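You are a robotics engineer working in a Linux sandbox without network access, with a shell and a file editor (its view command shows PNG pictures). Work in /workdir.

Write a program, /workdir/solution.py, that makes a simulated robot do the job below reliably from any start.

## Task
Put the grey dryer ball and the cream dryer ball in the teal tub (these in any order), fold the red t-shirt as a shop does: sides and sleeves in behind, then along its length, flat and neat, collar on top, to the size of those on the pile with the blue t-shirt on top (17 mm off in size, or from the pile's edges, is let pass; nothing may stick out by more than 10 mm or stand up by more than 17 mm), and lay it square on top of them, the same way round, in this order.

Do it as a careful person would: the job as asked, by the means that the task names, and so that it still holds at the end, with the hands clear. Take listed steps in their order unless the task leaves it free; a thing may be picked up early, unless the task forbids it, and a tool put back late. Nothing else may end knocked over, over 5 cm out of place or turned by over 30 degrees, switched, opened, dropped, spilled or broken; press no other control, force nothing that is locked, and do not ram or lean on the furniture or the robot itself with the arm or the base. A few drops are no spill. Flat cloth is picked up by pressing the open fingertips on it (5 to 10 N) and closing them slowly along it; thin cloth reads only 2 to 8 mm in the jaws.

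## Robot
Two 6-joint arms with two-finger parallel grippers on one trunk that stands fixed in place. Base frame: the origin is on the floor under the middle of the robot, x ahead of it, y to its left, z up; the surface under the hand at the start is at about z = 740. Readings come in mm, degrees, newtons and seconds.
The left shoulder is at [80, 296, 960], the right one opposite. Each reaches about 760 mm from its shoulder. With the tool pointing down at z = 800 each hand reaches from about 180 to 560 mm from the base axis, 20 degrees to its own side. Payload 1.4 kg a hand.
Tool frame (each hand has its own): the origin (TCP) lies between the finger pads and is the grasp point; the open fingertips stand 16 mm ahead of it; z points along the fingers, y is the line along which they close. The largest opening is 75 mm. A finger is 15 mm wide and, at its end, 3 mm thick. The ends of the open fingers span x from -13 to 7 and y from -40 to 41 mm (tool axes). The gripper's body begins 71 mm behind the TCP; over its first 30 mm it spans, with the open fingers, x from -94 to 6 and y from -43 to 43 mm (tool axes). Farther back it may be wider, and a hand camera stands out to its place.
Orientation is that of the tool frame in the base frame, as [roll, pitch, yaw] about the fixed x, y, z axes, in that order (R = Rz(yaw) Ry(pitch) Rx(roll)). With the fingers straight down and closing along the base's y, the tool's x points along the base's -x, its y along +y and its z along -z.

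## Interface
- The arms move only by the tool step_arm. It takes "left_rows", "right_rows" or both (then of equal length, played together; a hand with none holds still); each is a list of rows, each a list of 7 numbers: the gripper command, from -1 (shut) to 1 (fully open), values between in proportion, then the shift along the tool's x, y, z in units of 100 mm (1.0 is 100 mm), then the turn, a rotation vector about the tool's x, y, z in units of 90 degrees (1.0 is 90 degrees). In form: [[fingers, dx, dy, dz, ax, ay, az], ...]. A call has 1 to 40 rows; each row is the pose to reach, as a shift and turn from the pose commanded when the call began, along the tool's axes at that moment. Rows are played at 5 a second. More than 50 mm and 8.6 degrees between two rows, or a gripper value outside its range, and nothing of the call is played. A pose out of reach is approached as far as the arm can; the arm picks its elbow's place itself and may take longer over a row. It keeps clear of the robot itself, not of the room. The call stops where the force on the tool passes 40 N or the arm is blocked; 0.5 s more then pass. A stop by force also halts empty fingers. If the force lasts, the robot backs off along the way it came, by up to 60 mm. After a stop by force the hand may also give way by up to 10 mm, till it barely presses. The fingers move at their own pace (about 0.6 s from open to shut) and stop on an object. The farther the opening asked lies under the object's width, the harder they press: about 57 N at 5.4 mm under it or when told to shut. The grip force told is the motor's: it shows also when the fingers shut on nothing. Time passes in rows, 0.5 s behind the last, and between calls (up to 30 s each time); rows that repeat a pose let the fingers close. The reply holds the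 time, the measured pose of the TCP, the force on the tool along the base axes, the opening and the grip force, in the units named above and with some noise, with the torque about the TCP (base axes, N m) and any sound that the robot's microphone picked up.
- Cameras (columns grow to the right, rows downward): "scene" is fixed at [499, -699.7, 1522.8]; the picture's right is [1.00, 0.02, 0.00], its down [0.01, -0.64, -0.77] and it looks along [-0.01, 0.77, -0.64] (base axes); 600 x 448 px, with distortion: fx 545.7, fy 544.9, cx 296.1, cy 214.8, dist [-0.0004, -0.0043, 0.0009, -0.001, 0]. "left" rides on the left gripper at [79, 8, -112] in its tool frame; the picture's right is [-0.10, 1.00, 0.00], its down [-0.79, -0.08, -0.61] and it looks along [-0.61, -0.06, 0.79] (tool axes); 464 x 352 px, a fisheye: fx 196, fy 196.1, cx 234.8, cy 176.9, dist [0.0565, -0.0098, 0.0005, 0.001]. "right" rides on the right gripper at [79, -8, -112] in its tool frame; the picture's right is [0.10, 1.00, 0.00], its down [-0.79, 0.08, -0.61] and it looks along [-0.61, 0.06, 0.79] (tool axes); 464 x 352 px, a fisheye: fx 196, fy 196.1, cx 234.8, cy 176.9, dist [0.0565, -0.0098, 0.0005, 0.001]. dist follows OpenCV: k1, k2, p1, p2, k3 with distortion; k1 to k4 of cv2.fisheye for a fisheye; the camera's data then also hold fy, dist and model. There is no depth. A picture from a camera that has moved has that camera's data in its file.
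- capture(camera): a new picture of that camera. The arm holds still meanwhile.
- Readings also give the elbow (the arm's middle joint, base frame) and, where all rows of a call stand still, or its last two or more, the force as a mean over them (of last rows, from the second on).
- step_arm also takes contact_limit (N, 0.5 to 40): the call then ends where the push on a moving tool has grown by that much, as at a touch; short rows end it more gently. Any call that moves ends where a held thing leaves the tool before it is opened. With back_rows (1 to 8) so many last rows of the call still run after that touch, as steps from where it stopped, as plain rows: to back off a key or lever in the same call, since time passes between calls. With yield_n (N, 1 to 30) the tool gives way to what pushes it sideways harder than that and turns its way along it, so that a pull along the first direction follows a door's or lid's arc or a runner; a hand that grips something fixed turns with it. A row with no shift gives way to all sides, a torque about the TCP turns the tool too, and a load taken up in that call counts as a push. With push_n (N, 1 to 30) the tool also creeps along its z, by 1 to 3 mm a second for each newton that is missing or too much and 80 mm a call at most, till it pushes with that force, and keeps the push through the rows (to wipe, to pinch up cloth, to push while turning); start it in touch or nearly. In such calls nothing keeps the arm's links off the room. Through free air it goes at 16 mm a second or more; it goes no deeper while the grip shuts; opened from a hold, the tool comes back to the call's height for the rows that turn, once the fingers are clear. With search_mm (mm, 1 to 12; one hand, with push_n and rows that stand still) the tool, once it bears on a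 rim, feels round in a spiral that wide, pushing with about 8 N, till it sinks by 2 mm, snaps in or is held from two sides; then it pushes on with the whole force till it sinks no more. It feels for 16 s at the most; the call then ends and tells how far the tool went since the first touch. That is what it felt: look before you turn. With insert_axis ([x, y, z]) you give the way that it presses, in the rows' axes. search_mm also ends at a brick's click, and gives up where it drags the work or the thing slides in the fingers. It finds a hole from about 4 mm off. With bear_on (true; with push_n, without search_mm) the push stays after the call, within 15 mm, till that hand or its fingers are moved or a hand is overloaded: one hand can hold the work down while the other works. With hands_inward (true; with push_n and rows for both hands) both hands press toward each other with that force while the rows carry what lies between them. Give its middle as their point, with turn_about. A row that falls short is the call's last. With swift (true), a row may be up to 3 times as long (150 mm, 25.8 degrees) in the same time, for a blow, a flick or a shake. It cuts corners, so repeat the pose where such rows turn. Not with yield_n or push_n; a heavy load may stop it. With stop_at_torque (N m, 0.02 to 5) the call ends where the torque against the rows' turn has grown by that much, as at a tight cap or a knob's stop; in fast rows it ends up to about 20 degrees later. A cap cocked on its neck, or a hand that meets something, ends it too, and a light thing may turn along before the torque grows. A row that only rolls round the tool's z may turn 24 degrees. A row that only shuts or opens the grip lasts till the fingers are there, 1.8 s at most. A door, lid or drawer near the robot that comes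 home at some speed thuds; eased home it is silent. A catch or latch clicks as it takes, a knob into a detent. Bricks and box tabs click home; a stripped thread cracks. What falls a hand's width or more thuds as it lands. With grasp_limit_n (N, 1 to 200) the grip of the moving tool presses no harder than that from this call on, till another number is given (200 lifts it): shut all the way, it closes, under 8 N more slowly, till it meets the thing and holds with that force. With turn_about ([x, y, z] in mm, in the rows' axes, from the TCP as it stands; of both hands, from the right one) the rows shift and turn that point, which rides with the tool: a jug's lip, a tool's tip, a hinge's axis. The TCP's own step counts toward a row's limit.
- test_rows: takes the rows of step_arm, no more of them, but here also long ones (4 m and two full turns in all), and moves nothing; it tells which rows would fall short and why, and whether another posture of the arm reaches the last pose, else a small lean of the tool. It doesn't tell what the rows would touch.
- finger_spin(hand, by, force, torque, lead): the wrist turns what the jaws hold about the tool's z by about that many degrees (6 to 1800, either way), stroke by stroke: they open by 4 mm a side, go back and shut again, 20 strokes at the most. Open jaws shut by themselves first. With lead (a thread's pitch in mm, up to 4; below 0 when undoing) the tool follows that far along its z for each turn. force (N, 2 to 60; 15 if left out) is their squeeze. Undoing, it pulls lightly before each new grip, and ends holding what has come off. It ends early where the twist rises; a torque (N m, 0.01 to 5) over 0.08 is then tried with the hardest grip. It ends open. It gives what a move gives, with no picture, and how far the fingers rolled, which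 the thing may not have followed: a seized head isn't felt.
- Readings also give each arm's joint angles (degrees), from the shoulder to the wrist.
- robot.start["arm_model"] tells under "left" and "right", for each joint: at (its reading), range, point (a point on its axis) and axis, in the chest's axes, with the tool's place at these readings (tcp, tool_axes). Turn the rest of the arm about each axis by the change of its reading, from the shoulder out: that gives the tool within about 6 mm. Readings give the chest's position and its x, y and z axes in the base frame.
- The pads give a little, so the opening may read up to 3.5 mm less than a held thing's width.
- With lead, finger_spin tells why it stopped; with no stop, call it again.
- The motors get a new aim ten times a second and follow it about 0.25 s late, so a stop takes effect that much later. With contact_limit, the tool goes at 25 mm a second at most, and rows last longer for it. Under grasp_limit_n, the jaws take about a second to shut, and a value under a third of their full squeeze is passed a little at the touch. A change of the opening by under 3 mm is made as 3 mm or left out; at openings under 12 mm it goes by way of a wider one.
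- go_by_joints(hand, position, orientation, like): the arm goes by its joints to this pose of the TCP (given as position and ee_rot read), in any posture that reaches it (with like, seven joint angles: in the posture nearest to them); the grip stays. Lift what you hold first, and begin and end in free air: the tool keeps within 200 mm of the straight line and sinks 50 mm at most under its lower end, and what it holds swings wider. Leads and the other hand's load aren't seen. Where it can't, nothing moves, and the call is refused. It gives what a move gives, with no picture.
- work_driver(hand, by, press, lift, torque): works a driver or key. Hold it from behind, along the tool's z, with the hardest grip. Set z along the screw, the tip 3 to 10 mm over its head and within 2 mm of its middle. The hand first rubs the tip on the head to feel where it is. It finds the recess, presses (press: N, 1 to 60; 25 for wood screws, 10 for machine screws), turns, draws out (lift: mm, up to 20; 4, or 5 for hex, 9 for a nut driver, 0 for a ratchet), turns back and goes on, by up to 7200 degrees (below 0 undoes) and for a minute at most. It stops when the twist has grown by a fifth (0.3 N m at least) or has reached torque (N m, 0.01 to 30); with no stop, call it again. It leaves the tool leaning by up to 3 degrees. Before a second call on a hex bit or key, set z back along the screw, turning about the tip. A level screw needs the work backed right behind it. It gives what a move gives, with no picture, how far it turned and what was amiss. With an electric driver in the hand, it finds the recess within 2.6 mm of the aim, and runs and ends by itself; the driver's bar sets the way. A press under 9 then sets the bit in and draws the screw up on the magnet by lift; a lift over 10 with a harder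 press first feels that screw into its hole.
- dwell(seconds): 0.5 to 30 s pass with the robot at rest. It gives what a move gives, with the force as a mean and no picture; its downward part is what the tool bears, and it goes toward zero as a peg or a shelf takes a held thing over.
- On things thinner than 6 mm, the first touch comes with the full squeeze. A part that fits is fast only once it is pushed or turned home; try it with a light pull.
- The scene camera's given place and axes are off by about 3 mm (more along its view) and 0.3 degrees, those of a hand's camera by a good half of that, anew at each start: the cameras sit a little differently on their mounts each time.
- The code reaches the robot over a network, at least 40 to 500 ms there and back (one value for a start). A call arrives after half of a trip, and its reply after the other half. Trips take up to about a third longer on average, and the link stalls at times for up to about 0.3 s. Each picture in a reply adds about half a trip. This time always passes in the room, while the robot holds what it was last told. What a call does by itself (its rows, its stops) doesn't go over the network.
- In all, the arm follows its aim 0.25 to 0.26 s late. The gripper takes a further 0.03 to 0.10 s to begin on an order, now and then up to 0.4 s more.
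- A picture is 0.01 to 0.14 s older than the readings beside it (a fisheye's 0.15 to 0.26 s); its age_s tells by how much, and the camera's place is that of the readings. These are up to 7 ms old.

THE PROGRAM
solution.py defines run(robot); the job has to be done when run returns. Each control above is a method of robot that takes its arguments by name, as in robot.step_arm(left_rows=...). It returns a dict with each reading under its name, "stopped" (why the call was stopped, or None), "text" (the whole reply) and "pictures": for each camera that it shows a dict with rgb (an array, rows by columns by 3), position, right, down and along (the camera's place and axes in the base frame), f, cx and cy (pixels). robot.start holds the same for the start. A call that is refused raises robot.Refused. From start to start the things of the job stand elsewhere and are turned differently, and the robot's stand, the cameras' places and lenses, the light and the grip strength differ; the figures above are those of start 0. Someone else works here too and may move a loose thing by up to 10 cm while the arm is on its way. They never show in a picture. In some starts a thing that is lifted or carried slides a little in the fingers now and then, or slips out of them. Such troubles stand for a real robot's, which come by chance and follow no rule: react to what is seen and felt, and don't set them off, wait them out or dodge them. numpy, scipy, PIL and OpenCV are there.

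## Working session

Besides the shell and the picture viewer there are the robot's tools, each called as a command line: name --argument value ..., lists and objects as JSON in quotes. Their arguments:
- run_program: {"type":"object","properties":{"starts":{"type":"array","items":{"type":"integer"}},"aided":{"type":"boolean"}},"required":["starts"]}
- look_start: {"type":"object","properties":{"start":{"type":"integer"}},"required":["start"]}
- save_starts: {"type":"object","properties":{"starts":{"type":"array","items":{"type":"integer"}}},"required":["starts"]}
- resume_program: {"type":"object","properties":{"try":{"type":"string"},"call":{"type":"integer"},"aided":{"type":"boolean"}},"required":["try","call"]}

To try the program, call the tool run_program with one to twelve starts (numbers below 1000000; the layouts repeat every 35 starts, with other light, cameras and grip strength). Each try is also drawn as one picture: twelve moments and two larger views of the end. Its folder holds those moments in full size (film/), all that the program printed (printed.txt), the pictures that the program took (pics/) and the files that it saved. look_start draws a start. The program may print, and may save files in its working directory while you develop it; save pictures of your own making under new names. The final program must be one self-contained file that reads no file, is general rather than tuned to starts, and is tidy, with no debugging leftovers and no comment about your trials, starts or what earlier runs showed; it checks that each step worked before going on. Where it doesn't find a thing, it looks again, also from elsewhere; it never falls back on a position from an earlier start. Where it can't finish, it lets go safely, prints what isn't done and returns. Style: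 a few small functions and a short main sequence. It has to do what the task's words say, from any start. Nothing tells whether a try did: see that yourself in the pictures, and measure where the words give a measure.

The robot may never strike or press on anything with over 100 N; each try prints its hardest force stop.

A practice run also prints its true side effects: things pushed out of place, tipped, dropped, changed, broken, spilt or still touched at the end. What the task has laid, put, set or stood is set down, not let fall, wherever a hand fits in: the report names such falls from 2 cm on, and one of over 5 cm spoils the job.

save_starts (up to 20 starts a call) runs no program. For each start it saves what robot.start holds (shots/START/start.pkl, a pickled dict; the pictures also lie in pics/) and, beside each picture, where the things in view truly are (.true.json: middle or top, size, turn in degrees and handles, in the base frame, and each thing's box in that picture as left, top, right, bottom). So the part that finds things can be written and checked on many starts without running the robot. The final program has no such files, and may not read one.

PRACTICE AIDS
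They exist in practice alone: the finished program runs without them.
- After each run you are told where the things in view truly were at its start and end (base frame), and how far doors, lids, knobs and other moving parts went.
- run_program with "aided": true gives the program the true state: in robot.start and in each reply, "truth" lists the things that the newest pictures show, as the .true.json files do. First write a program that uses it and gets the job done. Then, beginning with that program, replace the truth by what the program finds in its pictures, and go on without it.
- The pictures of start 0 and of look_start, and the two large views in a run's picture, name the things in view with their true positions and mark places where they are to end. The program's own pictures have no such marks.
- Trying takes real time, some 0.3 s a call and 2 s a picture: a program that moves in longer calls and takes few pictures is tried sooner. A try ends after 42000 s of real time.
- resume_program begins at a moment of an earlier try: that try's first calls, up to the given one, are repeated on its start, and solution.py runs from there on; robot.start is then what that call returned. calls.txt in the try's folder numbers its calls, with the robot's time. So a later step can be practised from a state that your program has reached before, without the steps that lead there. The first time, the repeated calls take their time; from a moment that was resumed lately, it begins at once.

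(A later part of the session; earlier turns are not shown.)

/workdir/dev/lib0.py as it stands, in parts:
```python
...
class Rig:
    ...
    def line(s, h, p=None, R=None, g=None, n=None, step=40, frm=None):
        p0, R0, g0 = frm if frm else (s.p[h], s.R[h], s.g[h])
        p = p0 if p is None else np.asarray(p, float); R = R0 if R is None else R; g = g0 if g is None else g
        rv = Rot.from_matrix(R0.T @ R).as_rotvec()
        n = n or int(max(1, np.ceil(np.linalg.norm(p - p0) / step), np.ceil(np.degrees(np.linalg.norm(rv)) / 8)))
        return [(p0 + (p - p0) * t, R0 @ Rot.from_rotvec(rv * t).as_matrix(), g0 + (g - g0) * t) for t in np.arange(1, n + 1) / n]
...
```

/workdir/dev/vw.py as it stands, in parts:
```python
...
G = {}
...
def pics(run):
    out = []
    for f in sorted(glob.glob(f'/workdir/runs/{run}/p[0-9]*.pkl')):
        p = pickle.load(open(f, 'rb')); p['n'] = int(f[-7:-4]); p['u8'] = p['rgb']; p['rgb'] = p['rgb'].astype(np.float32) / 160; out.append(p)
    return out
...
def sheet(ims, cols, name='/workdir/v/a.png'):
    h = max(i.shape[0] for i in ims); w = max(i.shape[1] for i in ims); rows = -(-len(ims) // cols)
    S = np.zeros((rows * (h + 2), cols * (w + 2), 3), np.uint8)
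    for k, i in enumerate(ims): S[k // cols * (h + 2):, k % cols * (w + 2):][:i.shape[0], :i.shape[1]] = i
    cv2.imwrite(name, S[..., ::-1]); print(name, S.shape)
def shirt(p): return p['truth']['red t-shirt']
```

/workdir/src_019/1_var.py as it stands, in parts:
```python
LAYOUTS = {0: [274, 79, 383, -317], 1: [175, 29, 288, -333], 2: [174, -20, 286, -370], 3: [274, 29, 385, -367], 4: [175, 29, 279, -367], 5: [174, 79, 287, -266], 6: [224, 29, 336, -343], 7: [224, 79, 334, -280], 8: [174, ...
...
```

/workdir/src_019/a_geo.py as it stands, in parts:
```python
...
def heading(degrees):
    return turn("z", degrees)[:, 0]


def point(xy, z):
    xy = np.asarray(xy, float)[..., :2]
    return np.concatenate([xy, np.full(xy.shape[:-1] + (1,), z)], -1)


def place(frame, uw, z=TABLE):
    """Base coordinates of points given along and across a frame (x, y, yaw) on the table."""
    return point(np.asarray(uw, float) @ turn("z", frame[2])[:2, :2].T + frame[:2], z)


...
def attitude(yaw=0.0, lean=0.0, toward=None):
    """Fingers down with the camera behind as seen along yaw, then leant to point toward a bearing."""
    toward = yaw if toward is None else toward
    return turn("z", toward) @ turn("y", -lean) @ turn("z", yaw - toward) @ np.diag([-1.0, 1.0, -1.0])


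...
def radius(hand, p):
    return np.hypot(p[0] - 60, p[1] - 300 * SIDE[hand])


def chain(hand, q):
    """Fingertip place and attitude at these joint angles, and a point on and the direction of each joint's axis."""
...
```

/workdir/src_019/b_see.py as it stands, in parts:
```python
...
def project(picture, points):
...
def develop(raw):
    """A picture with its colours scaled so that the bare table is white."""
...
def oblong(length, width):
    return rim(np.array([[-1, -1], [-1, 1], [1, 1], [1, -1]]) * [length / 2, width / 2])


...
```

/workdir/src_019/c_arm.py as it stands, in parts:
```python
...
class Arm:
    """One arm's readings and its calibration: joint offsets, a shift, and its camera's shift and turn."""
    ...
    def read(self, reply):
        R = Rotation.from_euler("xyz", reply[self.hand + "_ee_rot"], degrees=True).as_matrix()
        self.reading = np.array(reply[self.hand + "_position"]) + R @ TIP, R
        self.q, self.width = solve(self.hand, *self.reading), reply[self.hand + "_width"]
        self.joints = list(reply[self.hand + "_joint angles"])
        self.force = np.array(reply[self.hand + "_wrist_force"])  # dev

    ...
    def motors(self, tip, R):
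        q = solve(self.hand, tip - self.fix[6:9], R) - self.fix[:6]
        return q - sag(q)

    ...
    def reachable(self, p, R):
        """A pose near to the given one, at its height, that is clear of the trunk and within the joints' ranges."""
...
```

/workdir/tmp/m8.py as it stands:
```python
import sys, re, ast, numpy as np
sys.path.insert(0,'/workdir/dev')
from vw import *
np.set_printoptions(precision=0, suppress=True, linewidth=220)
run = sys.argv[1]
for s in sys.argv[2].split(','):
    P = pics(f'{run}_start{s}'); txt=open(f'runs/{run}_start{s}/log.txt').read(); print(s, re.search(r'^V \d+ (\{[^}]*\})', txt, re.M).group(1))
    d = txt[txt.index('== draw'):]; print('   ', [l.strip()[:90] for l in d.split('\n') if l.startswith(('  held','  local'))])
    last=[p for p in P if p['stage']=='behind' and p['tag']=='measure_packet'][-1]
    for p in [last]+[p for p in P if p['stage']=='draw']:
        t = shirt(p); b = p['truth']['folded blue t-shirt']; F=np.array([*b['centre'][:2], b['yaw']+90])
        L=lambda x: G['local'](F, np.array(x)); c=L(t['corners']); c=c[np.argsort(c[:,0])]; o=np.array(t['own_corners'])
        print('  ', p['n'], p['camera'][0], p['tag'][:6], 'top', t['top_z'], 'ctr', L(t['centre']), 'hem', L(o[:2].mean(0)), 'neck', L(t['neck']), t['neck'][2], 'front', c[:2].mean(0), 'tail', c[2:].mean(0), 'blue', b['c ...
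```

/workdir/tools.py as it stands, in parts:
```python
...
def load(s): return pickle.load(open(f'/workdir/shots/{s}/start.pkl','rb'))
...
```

View /workdir/v/a.png

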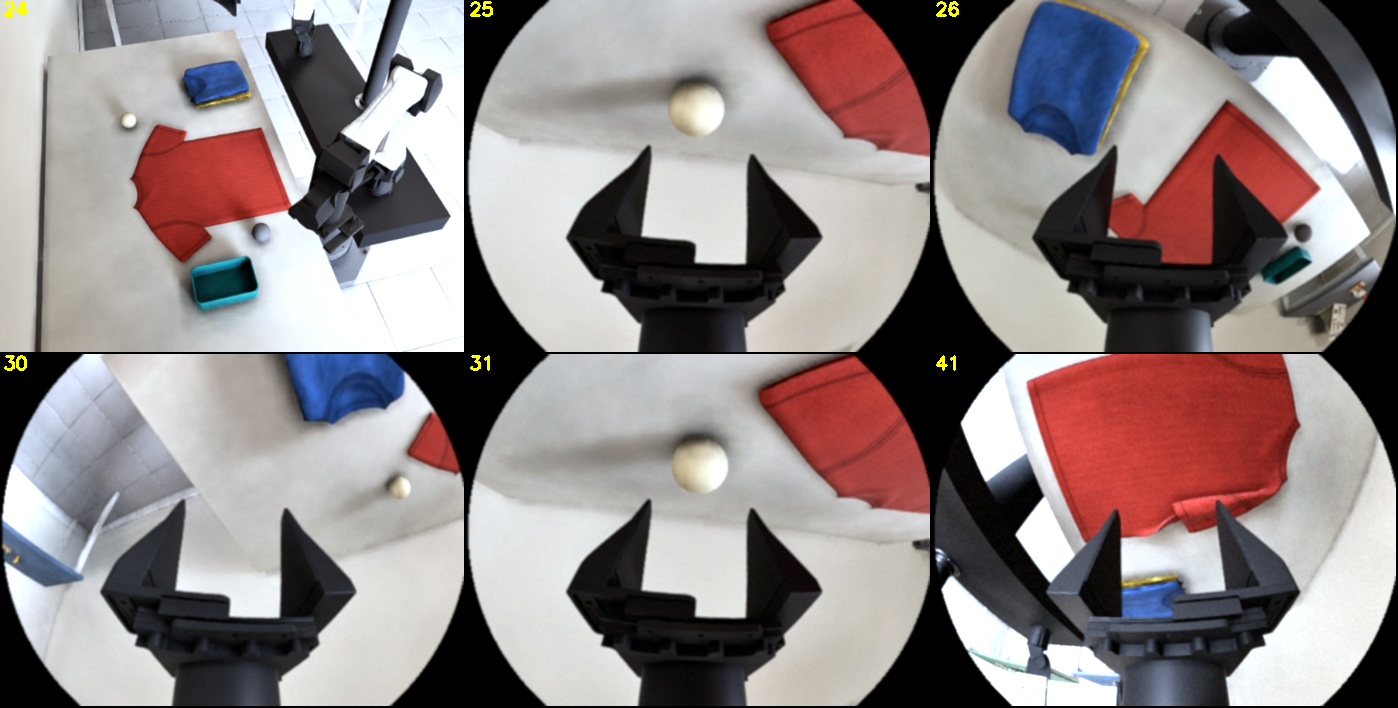

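```bash
cd /workdir && cat > tmp/b1.py <<'E'
import sys, glob, json, numpy as np
sys.path.insert(0,'/workdir/dev')
from vw import G
np.set_printoptions(precision=1, suppress=True, linewidth=200)
seen={}
for d in sorted(glob.glob('/workdir/shots/*'), key=lambda s:int(s.split('/')[-1])):
    s=int(d.split('/')[-1])
    if s%35 in seen: continue
    T={}
    for f in glob.glob(d+'/pics/*.true.json'):
        j=json.load(open(f))
        for t in (j if isinstance(j,list) else j.get('things',[])): T.setdefault(t['name'],t)
    seen[s%35]=T
for k in sorted(seen):
    T=seen[k]; out=[]
    for n,t in T.items():
        if 'ball' in n:
            p=np.array(t.get('centre') or t.get('middle')); r=[G['radius'](h,p) for h in ('left','right')]
            h='right' if r[0]>max(590,r[1]) else 'left'
            out.append(f"{n[:5]} {p[:2]} {h} {G['radius'](h,p):.0f}")
    print(k, ' | '.join(out))
E
python tmp/b1.py; grep -l "OUT OF RANGE" runs/01[5-9]*/log.txt; grep -c "OUT OF RANGE" runs/01[5-9]*/log.txt | grep -v ":0"
```

```text
0 grey  [389. 312.] left 329 | cream [ 704. -203.] right 651
1 grey  [312. 242.] left 259 | cream [ 564. -354.] right 507
2 grey  [357. 220.] left 308 | cream [ 499. -374.] right 445
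3 grey  [413. 252.] left 356 | cream [ 617. -267.] right 558
4 grey  [224. 248.] left 172 | cream [ 461. -359.] right 405
5 grey  [385. 298.] left 325 | cream [ 494. -268.] right 435
6 grey  [321. 271.] left 263 | cream [ 573. -299.] right 513
7 grey  [384. 302.] left 324 | cream [ 579. -287.] right 519
8 grey  [370. 246.] left 315 | cream [ 502. -294.] right 442
9 grey  [416. 258.] left 358 | cream [ 620. -266.] right 561
10 grey  [291. 190.] left 256 | cream [ 651. -343.] right 593
11 grey  [289. 163.] left 267 | cream [ 520. -376.] right 466
12 grey  [476. 268.] left 417 | cream [ 676. -262.] right 617
13 grey  [286. 153.] left 270 | cream [ 613. -303.] right 553
14 grey  [385. 136.] left 364 | cream [ 658. -459.] right 619
15 grey  [343. 161.] left 315 | cream [ 685. -429.] right 638
16 grey  [307. 191.] left 270 | cream [ 479. -375.] right 426
17 grey  [296. 147.] left 281 | cream [ 619. -357.] right 562
18 grey  [443. 239.] left 388 | cream [ 611. -406.] right 561
19 grey  [341. 332.] left 283 | cream [ 581. -208.] right 529
20 grey  [279. 193.] left 244 | cream [ 476. -408.] right 430
21 grey  [367. 169.] left 334 | cream [ 394. -300.] right 334
22 grey  [432. 159.] left 398 | cream [ 599. -388.] right 546
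23 grey  [311. 214.] left 265 | cream [ 502. -330.] right 443
24 grey  [341. 223.] left 291 | cream [ 491. -365.] right 436
25 grey  [349. 272.] left 290 | cream [ 537. -288.] right 477
26 grey  [372. 187.] left 332 | cream [ 404. -240.] right 349
27 grey  [372. 171.] left 338 | cream [ 623. -522.] right 605
28 grey  [293. 182.] left 261 | cream [ 580. -367.] right 524
29 grey  [380. 117.] left 369 | cream [ 545. -423.] right 500
30 grey  [345. 143.] left 325 | cream [ 627. -351.] right 569
31 grey  [426. 162.] left 391 | cream [ 616. -376.] right 561
32 grey  [438. 266.] left 380 | cream [ 585. -289.] right 525
33 grey  [452. 217.] left 401 | cream [ 576. -381.] right 522
34 grey  [381. 307.] left 321 | cream [ 596. -221.] right 542
runs/015_start178/log.txt
runs/017_start258/log.txt
runs/019_start280/log.txt
runs/015_start178/log.txt:1
runs/017_start258/log.txt:10
runs/019_start280/log.txt:15
```

```bash
cd /workdir && grep -n "==\|TEXT\|TRUTH\|packet\|OFF\|trailing\|aside\|held\|PILE\|nudge\|pic " runs/019_start294/log.txt | cut -c1-220 | tail -50; python tmp/m8.py 019 294; tail -45 runs/019_start294/log.txt | grep "play" | cut -c1-200
```

```text
256:TRUTH draw {'centre': [500.0, -458.0, 792.0], 'corners': [[423.0, -533.0, 862.0], [600.0, -557.0, 754.0], [604.0, -373.0, 751.0], [412.0, -373.0, 839.0]], 'top_z': 879.0, 'own_corners': [[543.0, -451.0, 750.0], [547.
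257:  aside 9.790433873864707
259:  pic 54 right draw_onto draw
260:  trailing 1.5632320407197113 47
261:TRUTH draw {'centre': [428.0, -479.0, 803.0], 'corners': [[343.0, -559.0, 848.0], [534.0, -576.0, 776.0], [529.0, -393.0, 767.0], [334.0, -395.0, 833.0]], 'top_z': 866.0, 'own_corners': [[489.0, -466.0, 789.0], [493.
262:  aside 9.790433873864707
266:  pic 55 right measure_packet draw
267:  packet [ 283.5 -513.2    2. ] [219.5 159.3] tips [ -2.2 228.7 -81.6  83. ]
268:TRUTH draw {'centre': [392.0, -490.0, 792.0], 'corners': [[292.0, -578.0, 803.0], [509.0, -583.0, 787.0], [500.0, -392.0, 787.0], [284.0, -409.0, 790.0]], 'top_z': 815.0, 'own_corners': [[455.0, -473.0, 788.0], [461.
269:  OFF [  2.6 -15.9  -6.9]
270:== square [414.7|4033]
272:[418.7|4082] nudge/play r at [ 325.5 -567.4  789.8] err [ 0.2 -0.6 -0.2] rot [-0.2 -0.1  0.1] F [ 0.3 -0.6  7.8] w 39.8
273:  nudge [ 325.4 -566.8  790. ] [0. 0. 0.] 0
274:[420.4|4147] nudge/play r at [ 324.8 -565.4  859.6] err [-0.8  2.1 -0.4] rot [0.4 0.3 0.1] F [-3.1  3.5 -1.6] w 40.0
275:  pic 56 right square_up square
276:TRUTH square {'centre': [392.0, -490.0, 792.0], 'corners': [[290.0, -580.0, 794.0], [509.0, -584.0, 787.0], [499.0, -392.0, 787.0], [284.0, -410.0, 790.0]], 'top_z': 814.0, 'own_corners': [[455.0, -474.0, 788.0], [46
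278:[424.2|4200] nudge/play r at [ 320.5 -456.6  789.4] err [-1.   0.3 -0.6] rot [ 0.1  0.2 -0. ] F [-0.7 -1.6  8.6] w 40.0
279:  nudge [ 321.6 -456.9  790. ] [0. 0. 0.] 0
280:[425.9|4263] nudge/play r at [ 320.3 -455.   860.1] err [-0.3  1.6  0.1] rot [ 0.1  0.  -0.2] F [-1.8  0.  -2.3] w 40.0
281:  pic 57 right square_up square
282:TRUTH square {'centre': [391.0, -490.0, 792.0], 'corners': [[290.0, -579.0, 794.0], [509.0, -584.0, 787.0], [499.0, -392.0, 787.0], [283.0, -409.0, 789.0]], 'top_z': 812.0, 'own_corners': [[455.0, -473.0, 788.0], [46
284:  pic 58 right measure_packet square
285:  packet [ 280.2 -511.     0.8] [221.  161.2] tips [ -2.1 230.8 -82.4  85.5]
286:TRUTH square {'centre': [391.0, -490.0, 792.0], 'corners': [[290.0, -579.0, 794.0], [509.0, -584.0, 787.0], [499.0, -392.0, 787.0], [283.0, -409.0, 789.0]], 'top_z': 812.0, 'own_corners': [[455.0, -473.0, 788.0], [46
287:  OFF [ -0.6 -15.4  -8.1]
289:[432.7|4322] nudge/play r at [ 404.3 -510.6  790.2] err [-0.9 -1.4  0.2] rot [-0.3 -0.2 -0.2] F [-0.5 -0.8  8.8] w 74.9
290:  nudge [ 405.2 -509.2  790. ] [-2.5 22.4  0. ] 8.10138499030333
291:[434.1|4387] nudge/play r at [ 405.9 -503.   790.5] err [  3.3 -16.2   0.5] rot [-2.8 -1.1 -1. ] F [ 2.3 -4.7  5.3] w 75.0
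292:[435.2|4430] nudge/play r at [ 405.6 -493.8  790.3] err [  7.1 -21.8   0.3] rot [-4.  -1.6 -0.7] F [ 2.3 -6.6  5.4] w 75.0
293:[436.3|4465] nudge/play r at [ 404.6 -489.4  790.7] err [  9.9 -23.    0.7] rot [-4.5 -2.2 -0.5] F [ 2.6 -5.9  4.9] w 75.0
294:[437.4|4502] nudge/play r at [ 404.3 -489.2  790.8] err [ 12.4 -24.    0.8] rot [-4.6 -2.5 -0.5] F [ 4.1 -6.6  4.7] w 74.9
295:[439.1|4547] nudge/play r at [ 402.5 -489.5  859.7] err [-1.8 -0.2 -0.3] rot [-0.2  0.3  0. ] F [-4.8  2.7 -2.4] w 75.0
297:  pic 59 right measure_packet square
298:  packet [ 281.1 -508.3    4.7] [221.4 157.5] tips [ -2.2 228.8 -81.   79. ]
299:TRUTH square {'centre': [392.0, -481.0, 792.0], 'corners': [[294.0, -575.0, 786.0], [515.0, -559.0, 795.0], [497.0, -383.0, 787.0], [282.0, -405.0, 786.0]], 'top_z': 814.0, 'own_corners': [[455.0, -465.0, 787.0], [46
300:  OFF [ 1.5 -5.5 -4.2]
302:[444.9|4582] nudge/play r at [ 405.9 -499.1  789.9] err [ 0.2 -1.  -0.1] rot [-0.1 -0.1 -0.4] F [-0.3 -2.1  7.1] w 74.9
303:  nudge [ 405.7 -498.1  790. ] [-4.3 11.   0. ] 4.2481799217356695
304:[446.0|4619] nudge/play r at [ 406.2 -496.2  790.6] err [ 4.8 -9.1  0.6] rot [-1.5 -1.1 -1. ] F [ 5.2 -4.7  4.2] w 75.0
305:[447.1|4655] nudge/play r at [ 405.4 -494.1  790.6] err [  8.6 -15.    0.6] rot [-2.8 -1.9 -1.1] F [-0.1 -3.2  5.3] w 74.9
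306:[448.2|4693] nudge/play r at [ 404.8 -492.7  790.9] err [ 11.8 -19.6   0.9] rot [-3.5 -2.4 -1. ] F [ 2.5 -5.6  5.2] w 74.9
307:[449.3|4729] nudge/play r at [ 403.7 -489.3  791. ] err [ 14.  -20.8   1. ] rot [-4.  -2.8 -0.8] F [ 3.9 -5.4  5.4] w 74.9
308:[451.0|4773] nudge/play r at [ 402.4 -490.1  859.9] err [-1.4 -0.8 -0.1] rot [-0.3  0.3 -0.1] F [-0.5  1.1 -1.9] w 75.0
310:  pic 60 right measure_packet square
311:  packet [ 281.4 -511.3    6.7] [222.8 154.7] tips [ -1.5 229.1 -79.6  80.6]
312:TRUTH square {'centre': [391.0, -479.0, 792.0], 'corners': [[294.0, -575.0, 787.0], [517.0, -549.0, 796.0], [496.0, -381.0, 788.0], [282.0, -404.0, 785.0]], 'top_z': 817.0, 'own_corners': [[454.0, -463.0, 787.0], [46
313:  OFF [ 1.5 -4.5 -2.2]
315:  pic 61 right lay_on_pile square
318:  pic 62 scene report square
319:TRUTH square {'centre': [391.0, -479.0, 792.0], 'corners': [[294.0, -575.0, 787.0], [517.0, -549.0, 796.0], [496.0, -381.0, 788.0], [282.0, -404.0, 785.0]], 'top_z': 817.0, 'own_corners': [[454.0, -463.0, 787.0], [46
294 {'hitch': 2}
    ['local right [0.2 0.3 0. ] 278 tilt [0. 0. 0.] True', "held {'right': array([28.8,  1.7])}"]
   50 r measur top 771.0 ctr [266.   7.] hem [328.   4.] neck [386.  13.] 742.0 front [162.   5.] tail [381.  12.] blue 391.0
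   51 r pinch top 771.0 ctr [266.   7.] hem [328.   4.] neck [386.  13.] 742.0 front [162.   5.] tail [381.  12.] blue 391.0
   52 r draw_o top 873.0 ctr [211.   2.] hem [256. -10.] neck [318. -14.] 742.0 front [136.  18.] tail [312. -13.] blue 391.0
   53 r draw_o top 879.0 ctr [112.  17.] hem [156.   4.] neck [219.  -3.] 742.0 front [31. 33.] tail [212.  -2.] blue 391.0
   54 r draw_o top 866.0 ctr [38.  5.] hem [100.  -5.] neck [126. -11.] 750.0 front [-51.  18.] tail [140. -13.] blue 391.0
   55 r measur top 815.0 ctr [ 1. -1.] hem [67. -8.] neck [120. -15.] 777.0 front [-103.    8.] tail [113. -12.] blue 391.0
[422.5|4154] travel/play r at [ 322.4 -457.5  859.6] err [ 0.9 -0.6 -0.4] rot [ 0.1 -0.2 -0. ] F [ 2.  -2.2  0.5] w 40.0
[424.2|4200] nudge/play r at [ 320.5 -456.6  789.4] err [-1.   0.3 -0.6] rot [ 0.1  0.2 -0. ] F [-0.7 -1.6  8.6] w 40.0
[425.9|4263] nudge/play r at [ 320.3 -455.   860.1] err [-0.3  1.6  0.1] rot [ 0.1  0.  -0.2] F [-1.8  0.  -2.3] w 40.0
[428.9|4272] travel/play r at [ 421.7 -553.5  962.3] err [-0.8  2.1  0.9] rot [0.1 0.3 0.3] F [-5.2  4.8 -2.6] w 75.0
[431.0|4279] travel/play r at [ 406.2 -511.   862.3] err [ 1.  -1.8  2.3] rot [-0.1 -0.5 -0.2] F [ 0.2 -1.1  1.7] w 75.0
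[432.7|4322] nudge/play r at [ 404.3 -510.6  790.2] err [-0.9 -1.4  0.2] rot [-0.3 -0.2 -0.2] F [-0.5 -0.8  8.8] w 74.9
[434.1|4387] nudge/play r at [ 405.9 -503.   790.5] err [  3.3 -16.2   0.5] rot [-2.8 -1.1 -1. ] F [ 2.3 -4.7  5.3] w 75.0
[435.2|4430] nudge/play r at [ 405.6 -493.8  790.3] err [  7.1 -21.8   0.3] rot [-4.  -1.6 -0.7] F [ 2.3 -6.6  5.4] w 75.0
[436.3|4465] nudge/play r at [ 404.6 -489.4  790.7] err [  9.9 -23.    0.7] rot [-4.5 -2.2 -0.5] F [ 2.6 -5.9  4.9] w 75.0
[437.4|4502] nudge/play r at [ 404.3 -489.2  790.8] err [ 12.4 -24.    0.8] rot [-4.6 -2.5 -0.5] F [ 4.1 -6.6  4.7] w 74.9
[439.1|4547] nudge/play r at [ 402.5 -489.5  859.7] err [-1.8 -0.2 -0.3] rot [-0.2  0.3  0. ] F [-4.8  2.7 -2.4] w 75.0
[441.0|4551] travel/play r at [ 422.2 -554.1  960. ] err [-0.4  1.5 -1.4] rot [0.1 0.4 0.1] F [-3.   2.7 -2.3] w 75.0
[443.1|4556] travel/play r at [ 405.7 -498.7  858.7] err [-0.  -0.6 -1.3] rot [ 0.1 -0.  -0.4] F [ 2.6 -2.6 -0.2] w 75.0
[444.9|4582] nudge/play r at [ 405.9 -499.1  789.9] err [ 0.2 -1.  -0.1] rot [-0.1 -0.1 -0.4] F [-0.3 -2.1  7.1] w 74.9
[446.0|4619] nudge/play r at [ 406.2 -496.2  790.6] err [ 4.8 -9.1  0.6] rot [-1.5 -1.1 -1. ] F [ 5.2 -4.7  4.2] w 75.0
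[447.1|4655] nudge/play r at [ 405.4 -494.1  790.6] err [  8.6 -15.    0.6] rot [-2.8 -1.9 -1.1] F [-0.1 -3.2  5.3] w 74.9
[448.2|4693] nudge/play r at [ 404.8 -492.7  790.9] err [ 11.8 -19.6   0.9] rot [-3.5 -2.4 -1. ] F [ 2.5 -5.6  5.2] w 74.9
[449.3|4729] nudge/play r at [ 403.7 -489.3  791. ] err [ 14.  -20.8   1. ] rot [-4.  -2.8 -0.8] F [ 3.9 -5.4  5.4] w 74.9
[451.0|4773] nudge/play r at [ 402.4 -490.1  859.9] err [-1.4 -0.8 -0.1] rot [-0.3  0.3 -0.1] F [-0.5  1.1 -1.9] w 75.0
[453.0|4777] travel/play r at [ 422.2 -555.1  960.9] err [-0.4  0.6 -0.5] rot [ 0.   0.4 -0.1] F [-3.7  2.7 -2.9] w 75.0
[456.8|4785] travel/play r at [ 423.3 -244.9  789.9] err [ 0.4  0.9 -0.1] rot [ 0.4  0.2 -0. ] F [ 0.6 -0.3  4. ] w 75.0
[460.9|4794] travel/play r at [ 269.2 -449.7  959.8] err [-0.8  0.3 -0.2] rot [-0.2  0.5  0.1] F [ 0.1 -0.3 -1.4] w 75.0
```

```bash
cd /workdir && cat > tmp/l1.py <<'E'
import sys, pickle, numpy as np
sys.path.insert(0,'/workdir/dev')
from vw import G, pics
globals().update({k:v for k,v in G.items() if not k.startswith('__')})
exec(open('/workdir/src/1_var.py').read().split('\n')[0])
np.set_printoptions(precision=1, suppress=True, linewidth=200)
st=pickle.load(open('/workdir/shots/0/start.pkl','rb'))
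print({j:v for j,v in enumerate([ (x['range']) for x in st['arm_model']['right']['joints']])} if 'joints' in st['arm_model']['right'] else st['arm_model']['right'])
arm=Arm('right',st)
raw=st['pictures']['right']; pic=develop(raw); pic['q']=arm.q
tip0,R0=chain('right',arm.q)[:2]
def cam(tip,R): return dict(pic, position=tip+R@R0.T@(pic['position']-tip0), axes=pic['axes']@(R@R0.T).T)
for k,(x0,c,px,py) in sorted(LAYOUTS.items(), key=lambda kv: radius('right',kv[1][2:])):
    out=[]
    for centre,yaw,z,floor in (((px,py),-90,962,782),((px+260,py),None,920,740)):
        centre=point(centre,0)
        if yaw is None: yaw=-90 if radius('right',centre)>480 else 90
        want=point(centre+35*heading(yaw),z); tip,R=arm.reachable(want,attitude(yaw))
        rimp=place([*centre[:2],0],oblong(229,189)[:,:2],floor+16)
        uv=project(cam(tip,R),rimp)
        out.append(f"r {radius('right',centre):.0f} q {arm.motors(want,attitude(yaw))} moved {tip-want} top {uv[:,1].min():.0f} bottom {uv[:,1].max():.0f}")
    print(k,' | '.join(out))
print(project(cam(tip,R),tip))
E
python tmp/l1.py
```

```text
{'at': [-20.57, 7.1, 0.0, 104.02, 68.81, 90.52, -20.19], 'range': [[-148.0, 173.0], [-88.0, 118.0], [0.0, 0.0], [2.0, 175.0], [-88.0, 88.0], [2.0, 178.0], [-118.0, 118.0]], 'point': [[60.0, -300.0, -40.9], [78.7, -307.0, 0.0], [78.7, -307.0, 0.0], [109.3, -318.5, 262.0], [343.5, -406.4, 229.7], [380.5, -420.3, 155.7], [343.5, -406.7, 120.4]], 'axis': [[0.0, 0.0, 1.0], [0.3514, 0.9362, 0.0], [0.0, 0.0, 0.0], [0.3514, 0.9362, 0.0], [0.3514, 0.9362, 0.0], [-0.9362, 0.3514, -0.0012], [-0.0021, -0.0089, -1.0]], 'slides': [False, False, False, False, False, False, False], 'tcp': [299.2, -407.6, -10.5], 'tool_axes': [[-1.0, 0.0067, 0.002], [0.0067, 0.9999, -0.0089], [-0.0021, -0.0089, -1.0]]}
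8 r 223 q [-28.1  -5.2 110.   75.2   0.   61.9] moved [ 0. -0.  0.] top 9 bottom 143 | r 481 q [-13.7  65.4  13.8 100.8   0.   76.3] moved [-9.7 -0.3  0. ] top 5 bottom 139
19 r 229 q [-14.5  -8.  112.5  75.5   0.   75.5] moved [ 0. -0.  0.] top 9 bottom 143 | r 488 q [ -6.9  65.4  13.8 100.9   0.   83.1] moved [-11.6  -1.2   0.3] top 6 bottom 139
4 r 229 q [-33.1  -2.3 107.3  75.    0.   56.9] moved [ 0. -0.  0.] top 9 bottom 143 | r 484 q [-16.6  65.7  13.8 100.5   0.   73.4] moved [-27.5   4.6  -0.3] top 9 bottom 143
5 r 230 q [-10.5  -9.  113.3  75.7   0.   79.5] moved [-0.  0.  0.] top 9 bottom 143 | r 488 q [ -4.9  65.2  13.8 101.    0.   85.1] moved [-14.9  -1.3   0.2] top 6 bottom 140
1 r 230 q [-25.6  -4.2 109.1  75.1   0.   64.4] moved [ 0. -0.  0.] top 9 bottom 143 | r 489 q [-12.6  65.7  13.8 100.5   0.   77.4] moved [-27.6   2.6  -0.1] top 8 bottom 143
23 r 233 q [-32.5  -1.7 106.7  75.    0.   57.5] moved [ 0. -0.  0.] top 9 bottom 143 | r 487 q [-16.4  65.9  13.8 100.3   0.   73.6] moved [-23.4   3.3  -0.2] top 8 bottom 141
2 r 237 q [-32.9  -0.7 105.7  74.9   0.   57.1] moved [ 0. -0.  0.] top 9 bottom 143 | r 491 q [-16.7  66.1  13.8 100.2   0.   73.3] moved [-31.6   5.4  -0.3] top 10 bottom 143
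20 r 243 q [-37.    1.8 103.2  75.    0.   53. ] moved [ 0. -0.  0.] top 9 bottom 143 | r 493 q [-19.2  66.3  13.8  99.9   0.   70.8] moved [-38.    8.7  -0.4] top 12 bottom 145
16 r 246 q [-35.8   2.2 102.8  75.    0.   54.2] moved [ 0. -0.  0.] top 9 bottom 143 | r 497 q [-18.6  66.4  13.8  99.8   0.   71.4] moved [-34.1   6.9  -0.3] top 10 bottom 143
24 r 247 q [-31.8   1.5 103.6  75.    0.   58.2] moved [ 0. -0.  0.] top 9 bottom 143 | r 502 q [-16.5  66.5  13.8  99.7   0.   73.5] moved [-44.6   8.2  -0.3] top 12 bottom 146
11 r 263 q [-45.    8.5  95.9  75.6   0.   45. ] moved [ 0. -0.  0.] top 9 bottom 143 | r 501 q [-24.6  66.9  13.8  99.3   0.   65.4] moved [-44.4  14.8  -0.6] top 15 bottom 147
7 r 275 q [-11.6   1.6 103.4  75.    0.   78.4] moved [ 0. -0.  0.] top 9 bottom 143 | r 534 q [-6.  67.3 13.8 98.9  0.  84. ] moved [-62.5   0.4   0.2] top 8 bottom 144
13 r 275 q [-43.7  11.   93.   76.    0.   46.3] moved [-0.  0.  0.] top 9 bottom 143 | r 514 q [-24.3  67.5  13.8  98.8   0.   65.7] moved [-54.4  18.3  -0.6] top 17 bottom 148
6 r 279 q [-23.3   6.2  98.5  75.3   0.   66.7] moved [ 0. -0.  0.] top 9 bottom 143 | r 538 q [-12.5  67.8  13.8  98.5   0.   77.5] moved [-73.8   9.3  -0.1] top 13 bottom 148
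9 r 280 q [-21.4   5.7  99.   75.2   0.   68.6] moved [ 0. -0.  0.] top 9 bottom 143 | r 539 q [-11.5  67.8  13.8  98.5   0.   78.5] moved [-74.1   8.   -0.1] top 13 bottom 147
25 r 280 q [-21.4   5.7  99.   75.2   0.   68.6] moved [ 0. -0.  0.] top 9 bottom 143 | r 539 q [-11.5  67.8  13.8  98.5   0.   78.5] moved [-74.1   8.   -0.1] top 13 bottom 147
34 r 283 q [ -7.5   2.2 102.8  75.    0.   82.5] moved [ 0. -0.  0.] top 9 bottom 143 | r 541 q [-3.9 67.5 13.8 98.8  0.  86.1] moved [-70.4  -1.7   0.2] top 7 bottom 144
10 r 283 q [-27.3   8.1  96.3  75.5   0.   62.7] moved [ 0. -0.  0.] top 9 bottom 143 | r 539 q [-14.9  67.9  13.8  98.3   0.   75.1] moved [-80.9  14.   -0.2] top 17 bottom 151
28 r 290 q [-29.8  10.5  93.6  75.9   0.   60.2] moved [-0.  0.  0.] top 9 bottom 143 | r 544 q [-16.5  68.2  13.8  98.    0.   73.5] moved [-84.7  17.2  -0.3] top 19 bottom 152
27 r 293 q [-33.8  12.3  91.3  76.3   0.   56.2] moved [-0.  0.  0.] top 9 bottom 143 | r 544 q [-18.9  68.3  13.8  97.9   0.   71.1] moved [-80.9  19.9  -0.3] top 20 bottom 151
22 r 296 q [-37.   13.9  89.4  76.7   0.   53. ] moved [-0.  0.  0.] top 9 bottom 143 | r 543 q [-20.9  68.4  13.8  97.9   0.   69.1] moved [-90.6  26.4  -0.4] top 26 bottom 156
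26 r 303 q [-35.9  15.1  87.9  77.    0.   54.1] moved [-0.  0.  0.] top 9 bottom 143 | r 550 q [-20.5  68.6  13.8  97.6   0.   69.5] moved [-95.7  27.1  -0.4] top 26 bottom 156
17 r 306 q [-37.1  16.3  86.4  77.4   0.   52.9] moved [-0.  0.  0.] top 9 bottom 143 | r 552 q [-21.3  68.7  13.8  97.5   0.   68.7] moved [-91.6  27.1  -0.4] top 25 bottom 155
12 r 321 q [-13.2  12.6  91.1  76.4   0.   76.8] moved [-0.  0.  0.] top 9 bottom 143 | r 581 q [-7.4 69.1 13.8 97.2  0.  82.6] moved [-109.2    4.9    0.2] top 13 bottom 148
30 r 322 q [-41.6  21.3  79.7  79.    0.   48.4] moved [-0.  0.  0.] top 9 bottom 143 | r 561 q [-24.5  69.2  13.8  97.1   0.   65.5] moved [-100.2   36.3   -0.6] top 32 bottom 158
0 r 323 q [-16.1  14.   89.3  76.7   0.   73.9] moved [-0.  0.  0.] top 9 bottom 143 | r 583 q [-9.1 69.2 13.8 97.   0.  80.9] moved [-116.7    9.1    0. ] top 16 bottom 150
29 r 324 q [-53.5  24.7  74.9  80.4   0.   36.5] moved [ 1.1 -1.5 -0.2] top 7 bottom 142 | r 539 q [-32.2  68.7  13.8  97.5   0.   57.8] moved [-84.2  44.3  -1. ] top 36 bottom 161
21 r 329 q [-43.   23.2  77.   79.8   0.   47. ] moved [-0.  0.  0.] top 9 bottom 143 | r 564 q [-25.6  69.3  13.8  96.9   0.   64.4] moved [-106.1   41.    -0.7] top 36 bottom 161
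32 r 331 q [-19.6  16.7  85.8  77.5   0.   70.4] moved [-0.  0.  0.] top 9 bottom 143 | r 589 q [-11.3  69.5  13.8  96.7   0.   78.7] moved [-118.4   13.6    0.1] top 19 bottom 151
3 r 332 q [-23.7  18.3  83.7  78.    0.   66.3] moved [-0.  0.  0.] top 9 bottom 143 | r 589 q [-13.7  69.6  13.8  96.6   0.   76.3] moved [-127.5   20.9   -0.2] top 25 bottom 155
18 r 337 q [-17.7  17.7  84.5  77.8   0.   72.3] moved [-0.  0.  0.] top 9 bottom 143 | r 597 q [-10.2  69.7  13.8  96.5   0.   79.8] moved [-124.6   12.1    0.1] top 18 bottom 150
33 r 343 q [-30.1  22.9  77.4  79.7   0.   59.9] moved [-0.  0.  0.] top 9 bottom 143 | r 595 q [-17.8  70.   13.8  96.3   0.   72.2] moved [-138.    33.5   -0.3] top 35 bottom 161
31 r 354 q [-32.5  26.5  72.3  81.2   0.   57.5] moved [ 4.6 -2.9 -0.4] top 5 bottom 140 | r 603 q [-19.6  70.3  13.8  95.9   0.   70.4] moved [-137.4   37.5   -0.4] top 36 bottom 160
15 r 358 q [-33.   27.6  70.6  81.8   0.   57. ] moved [ 6.6 -4.3 -0.6] top 3 bottom 138 | r 606 q [-19.9  70.4  13.8  95.8   0.   70.1] moved [-145.8   41.3   -0.4] top 40 bottom 163
14 r 381 q [-38.7  36.2  57.2  86.6   0.   51.3] moved [ 22.7 -18.2  -1.3] top -15 bottom 122 | r 620 q [-24.2  71.   13.8  95.3   0.   65.8] moved [-156.6   57.7   -0.6] top 52 bottom 168
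[236.5 160.3]
```

```bash
cd /workdir && python - <<'E'
import sys; sys.path.insert(0,'/workdir/dev')
from vw import *
ims=[]
for s in (281,284,286,287,290,291,297,299,309,313):
    P=pics(f'019_start{s}')
    Q=[p for p in P if p['stage'] in('draw','square') and p['tag']!='draw_onto']
    print(s,[(p['tag'][:5],shirt(p)['top_z'],shirt(p)['centre'][2]) for p in Q])
    p=[p for p in P if p['tag']=='lay_on_pile'][-1]
    im=np.clip(p['whole']*1.25,0,255).astype(np.uint8)
    ims.append(cv2.resize(im[20:220,60:420],None,fx=1.3,fy=1.3,interpolation=cv2.INTER_CUBIC))
    cv2.putText(ims[-1],str(s),(3,15),0,0.6,(255,255,0),2)
sheet(ims,3)
print(shirt(p))
E
```

```text
281 [('pinch', 779.0, 752.0), ('measu', 820.0, 793.0), ('squar', 820.0, 793.0), ('squar', 817.0, 793.0), ('measu', 817.0, 793.0), ('lay_o', 817.0, 793.0)]
284 [('pinch', 777.0, 751.0), ('measu', 817.0, 793.0), ('squar', 814.0, 792.0), ('squar', 813.0, 792.0), ('measu', 813.0, 792.0), ('measu', 813.0, 792.0), ('lay_o', 813.0, 792.0)]
286 [('pinch', 774.0, 752.0), ('measu', 816.0, 793.0), ('squar', 816.0, 793.0), ('squar', 814.0, 792.0), ('measu', 814.0, 792.0), ('lay_o', 814.0, 792.0)]
287 [('pinch', 775.0, 752.0), ('measu', 819.0, 794.0), ('squar', 818.0, 793.0), ('squar', 815.0, 793.0), ('measu', 815.0, 793.0), ('lay_o', 815.0, 793.0)]
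290 [('pinch', 775.0, 753.0), ('measu', 817.0, 794.0), ('squar', 815.0, 794.0), ('squar', 815.0, 793.0), ('measu', 815.0, 793.0), ('measu', 815.0, 793.0), ('lay_o', 815.0, 793.0)]
291 [('pinch', 775.0, 752.0), ('measu', 816.0, 793.0), ('squar', 816.0, 792.0), ('squar', 814.0, 792.0), ('measu', 814.0, 792.0), ('lay_o', 814.0, 792.0)]
297 [('pinch', 780.0, 752.0), ('measu', 821.0, 793.0), ('squar', 817.0, 793.0), ('squar', 812.0, 792.0), ('measu', 812.0, 792.0), ('lay_o', 812.0, 792.0)]
299 [('pinch', 778.0, 752.0), ('measu', 820.0, 794.0), ('squar', 821.0, 794.0), ('squar', 816.0, 793.0), ('measu', 816.0, 793.0), ('lay_o', 816.0, 793.0)]
309 [('pinch', 773.0, 752.0), ('measu', 816.0, 793.0), ('squar', 813.0, 793.0), ('squar', 812.0, 792.0), ('measu', 812.0, 792.0), ('lay_o', 812.0, 792.0)]
313 [('pinch', 784.0, 752.0), ('measu', 821.0, 793.0), ('squar', 815.0, 792.0), ('squar', 813.0, 792.0), ('measu', 813.0, 792.0), ('lay_o', 813.0, 792.0)]
/workdir/v/a.png (1048, 1410, 3)
{'name': 'red t-shirt', 'centre': [389.0, -404.0, 792.0], 'corners': [[287.0, -493.0, 786.0], [497.0, -501.0, 789.0], [496.0, -308.0, 785.0], [283.0, -319.0, 789.0]], 'top_z': 813.0, 'own_corners': [[456.0, -378.0, 793.0], [460.0, -416.0, 792.0], [441.0, -359.0, 798.0], [429.0, -403.0, 786.0]], 'lies_open': 0.29, 'neck': [504.0, -413.0, 773.0]}
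```

View /workdir/v/a.png

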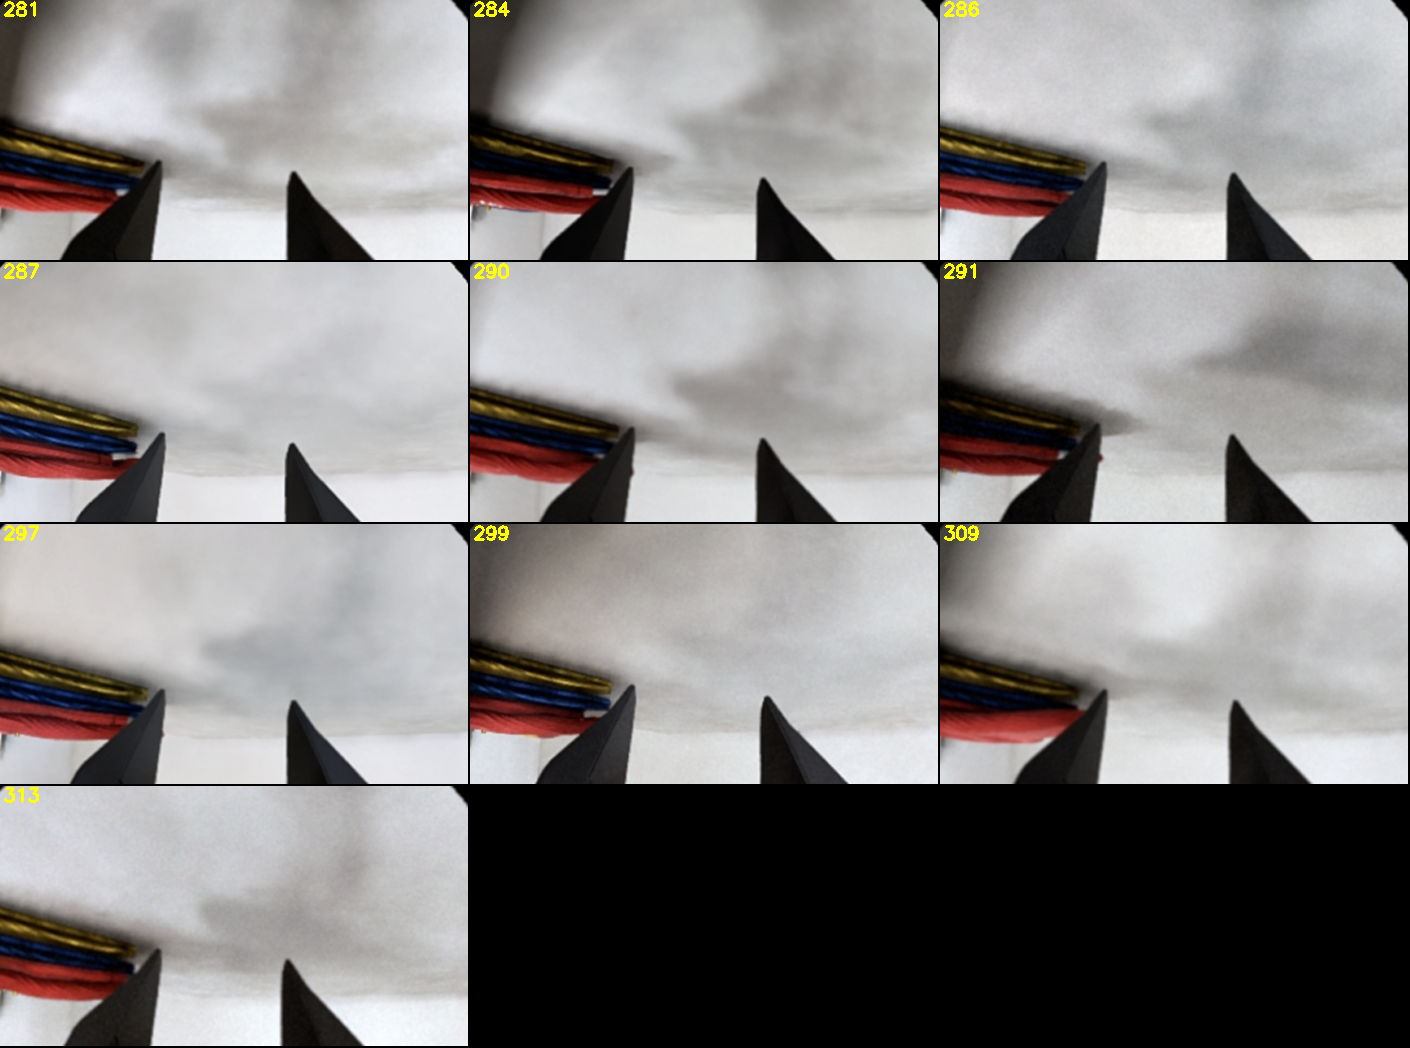

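```bash
cd /workdir && cat > tmp/side.py <<'E'
import sys; sys.path.insert(0,'/workdir/dev')
from vw import *
ims=[]
for s in sys.argv[2].split(','):
    P=pics(f'{sys.argv[1]}_start{s}')
    p=[p for p in P if p['tag']=='lay_on_pile'][-1]
    p['rgb']=p['whole'].astype(np.float32)/160
    b=[t for n,t in p['truth'].items() if 'blue' in n][0]; c=np.array(b['centre'])
    us=np.arange(150,-150,-0.5)[::-1]; zs=np.arange(850,730,-0.5)
    g=np.stack(np.broadcast_arrays(c[0]+us[None,:], c[1]+60, zs[:,None]),-1)
    im=np.clip(G['sample'](p,g)*260,0,255).astype(np.uint8).copy()
    for z in (782,803,820): cv2.line(im,(0,int((850-z)*2)),(25,int((850-z)*2)),(0,255,0),1); cv2.line(im,(575,int((850-z)*2)),(600,int((850-z)*2)),(0,255,0),1)
    cv2.putText(im,f"{s} top {shirt(p)['top_z']} cam {p['position'].round()}",(3,15),0,0.5,(255,0,0),1)
    ims.append(im)
sheet(ims,2)
E
python tmp/side.py 019 281,284,286,287,290,291,297,299,309,313
```

```text
/workdir/v/a.png (1210, 1204, 3)
```

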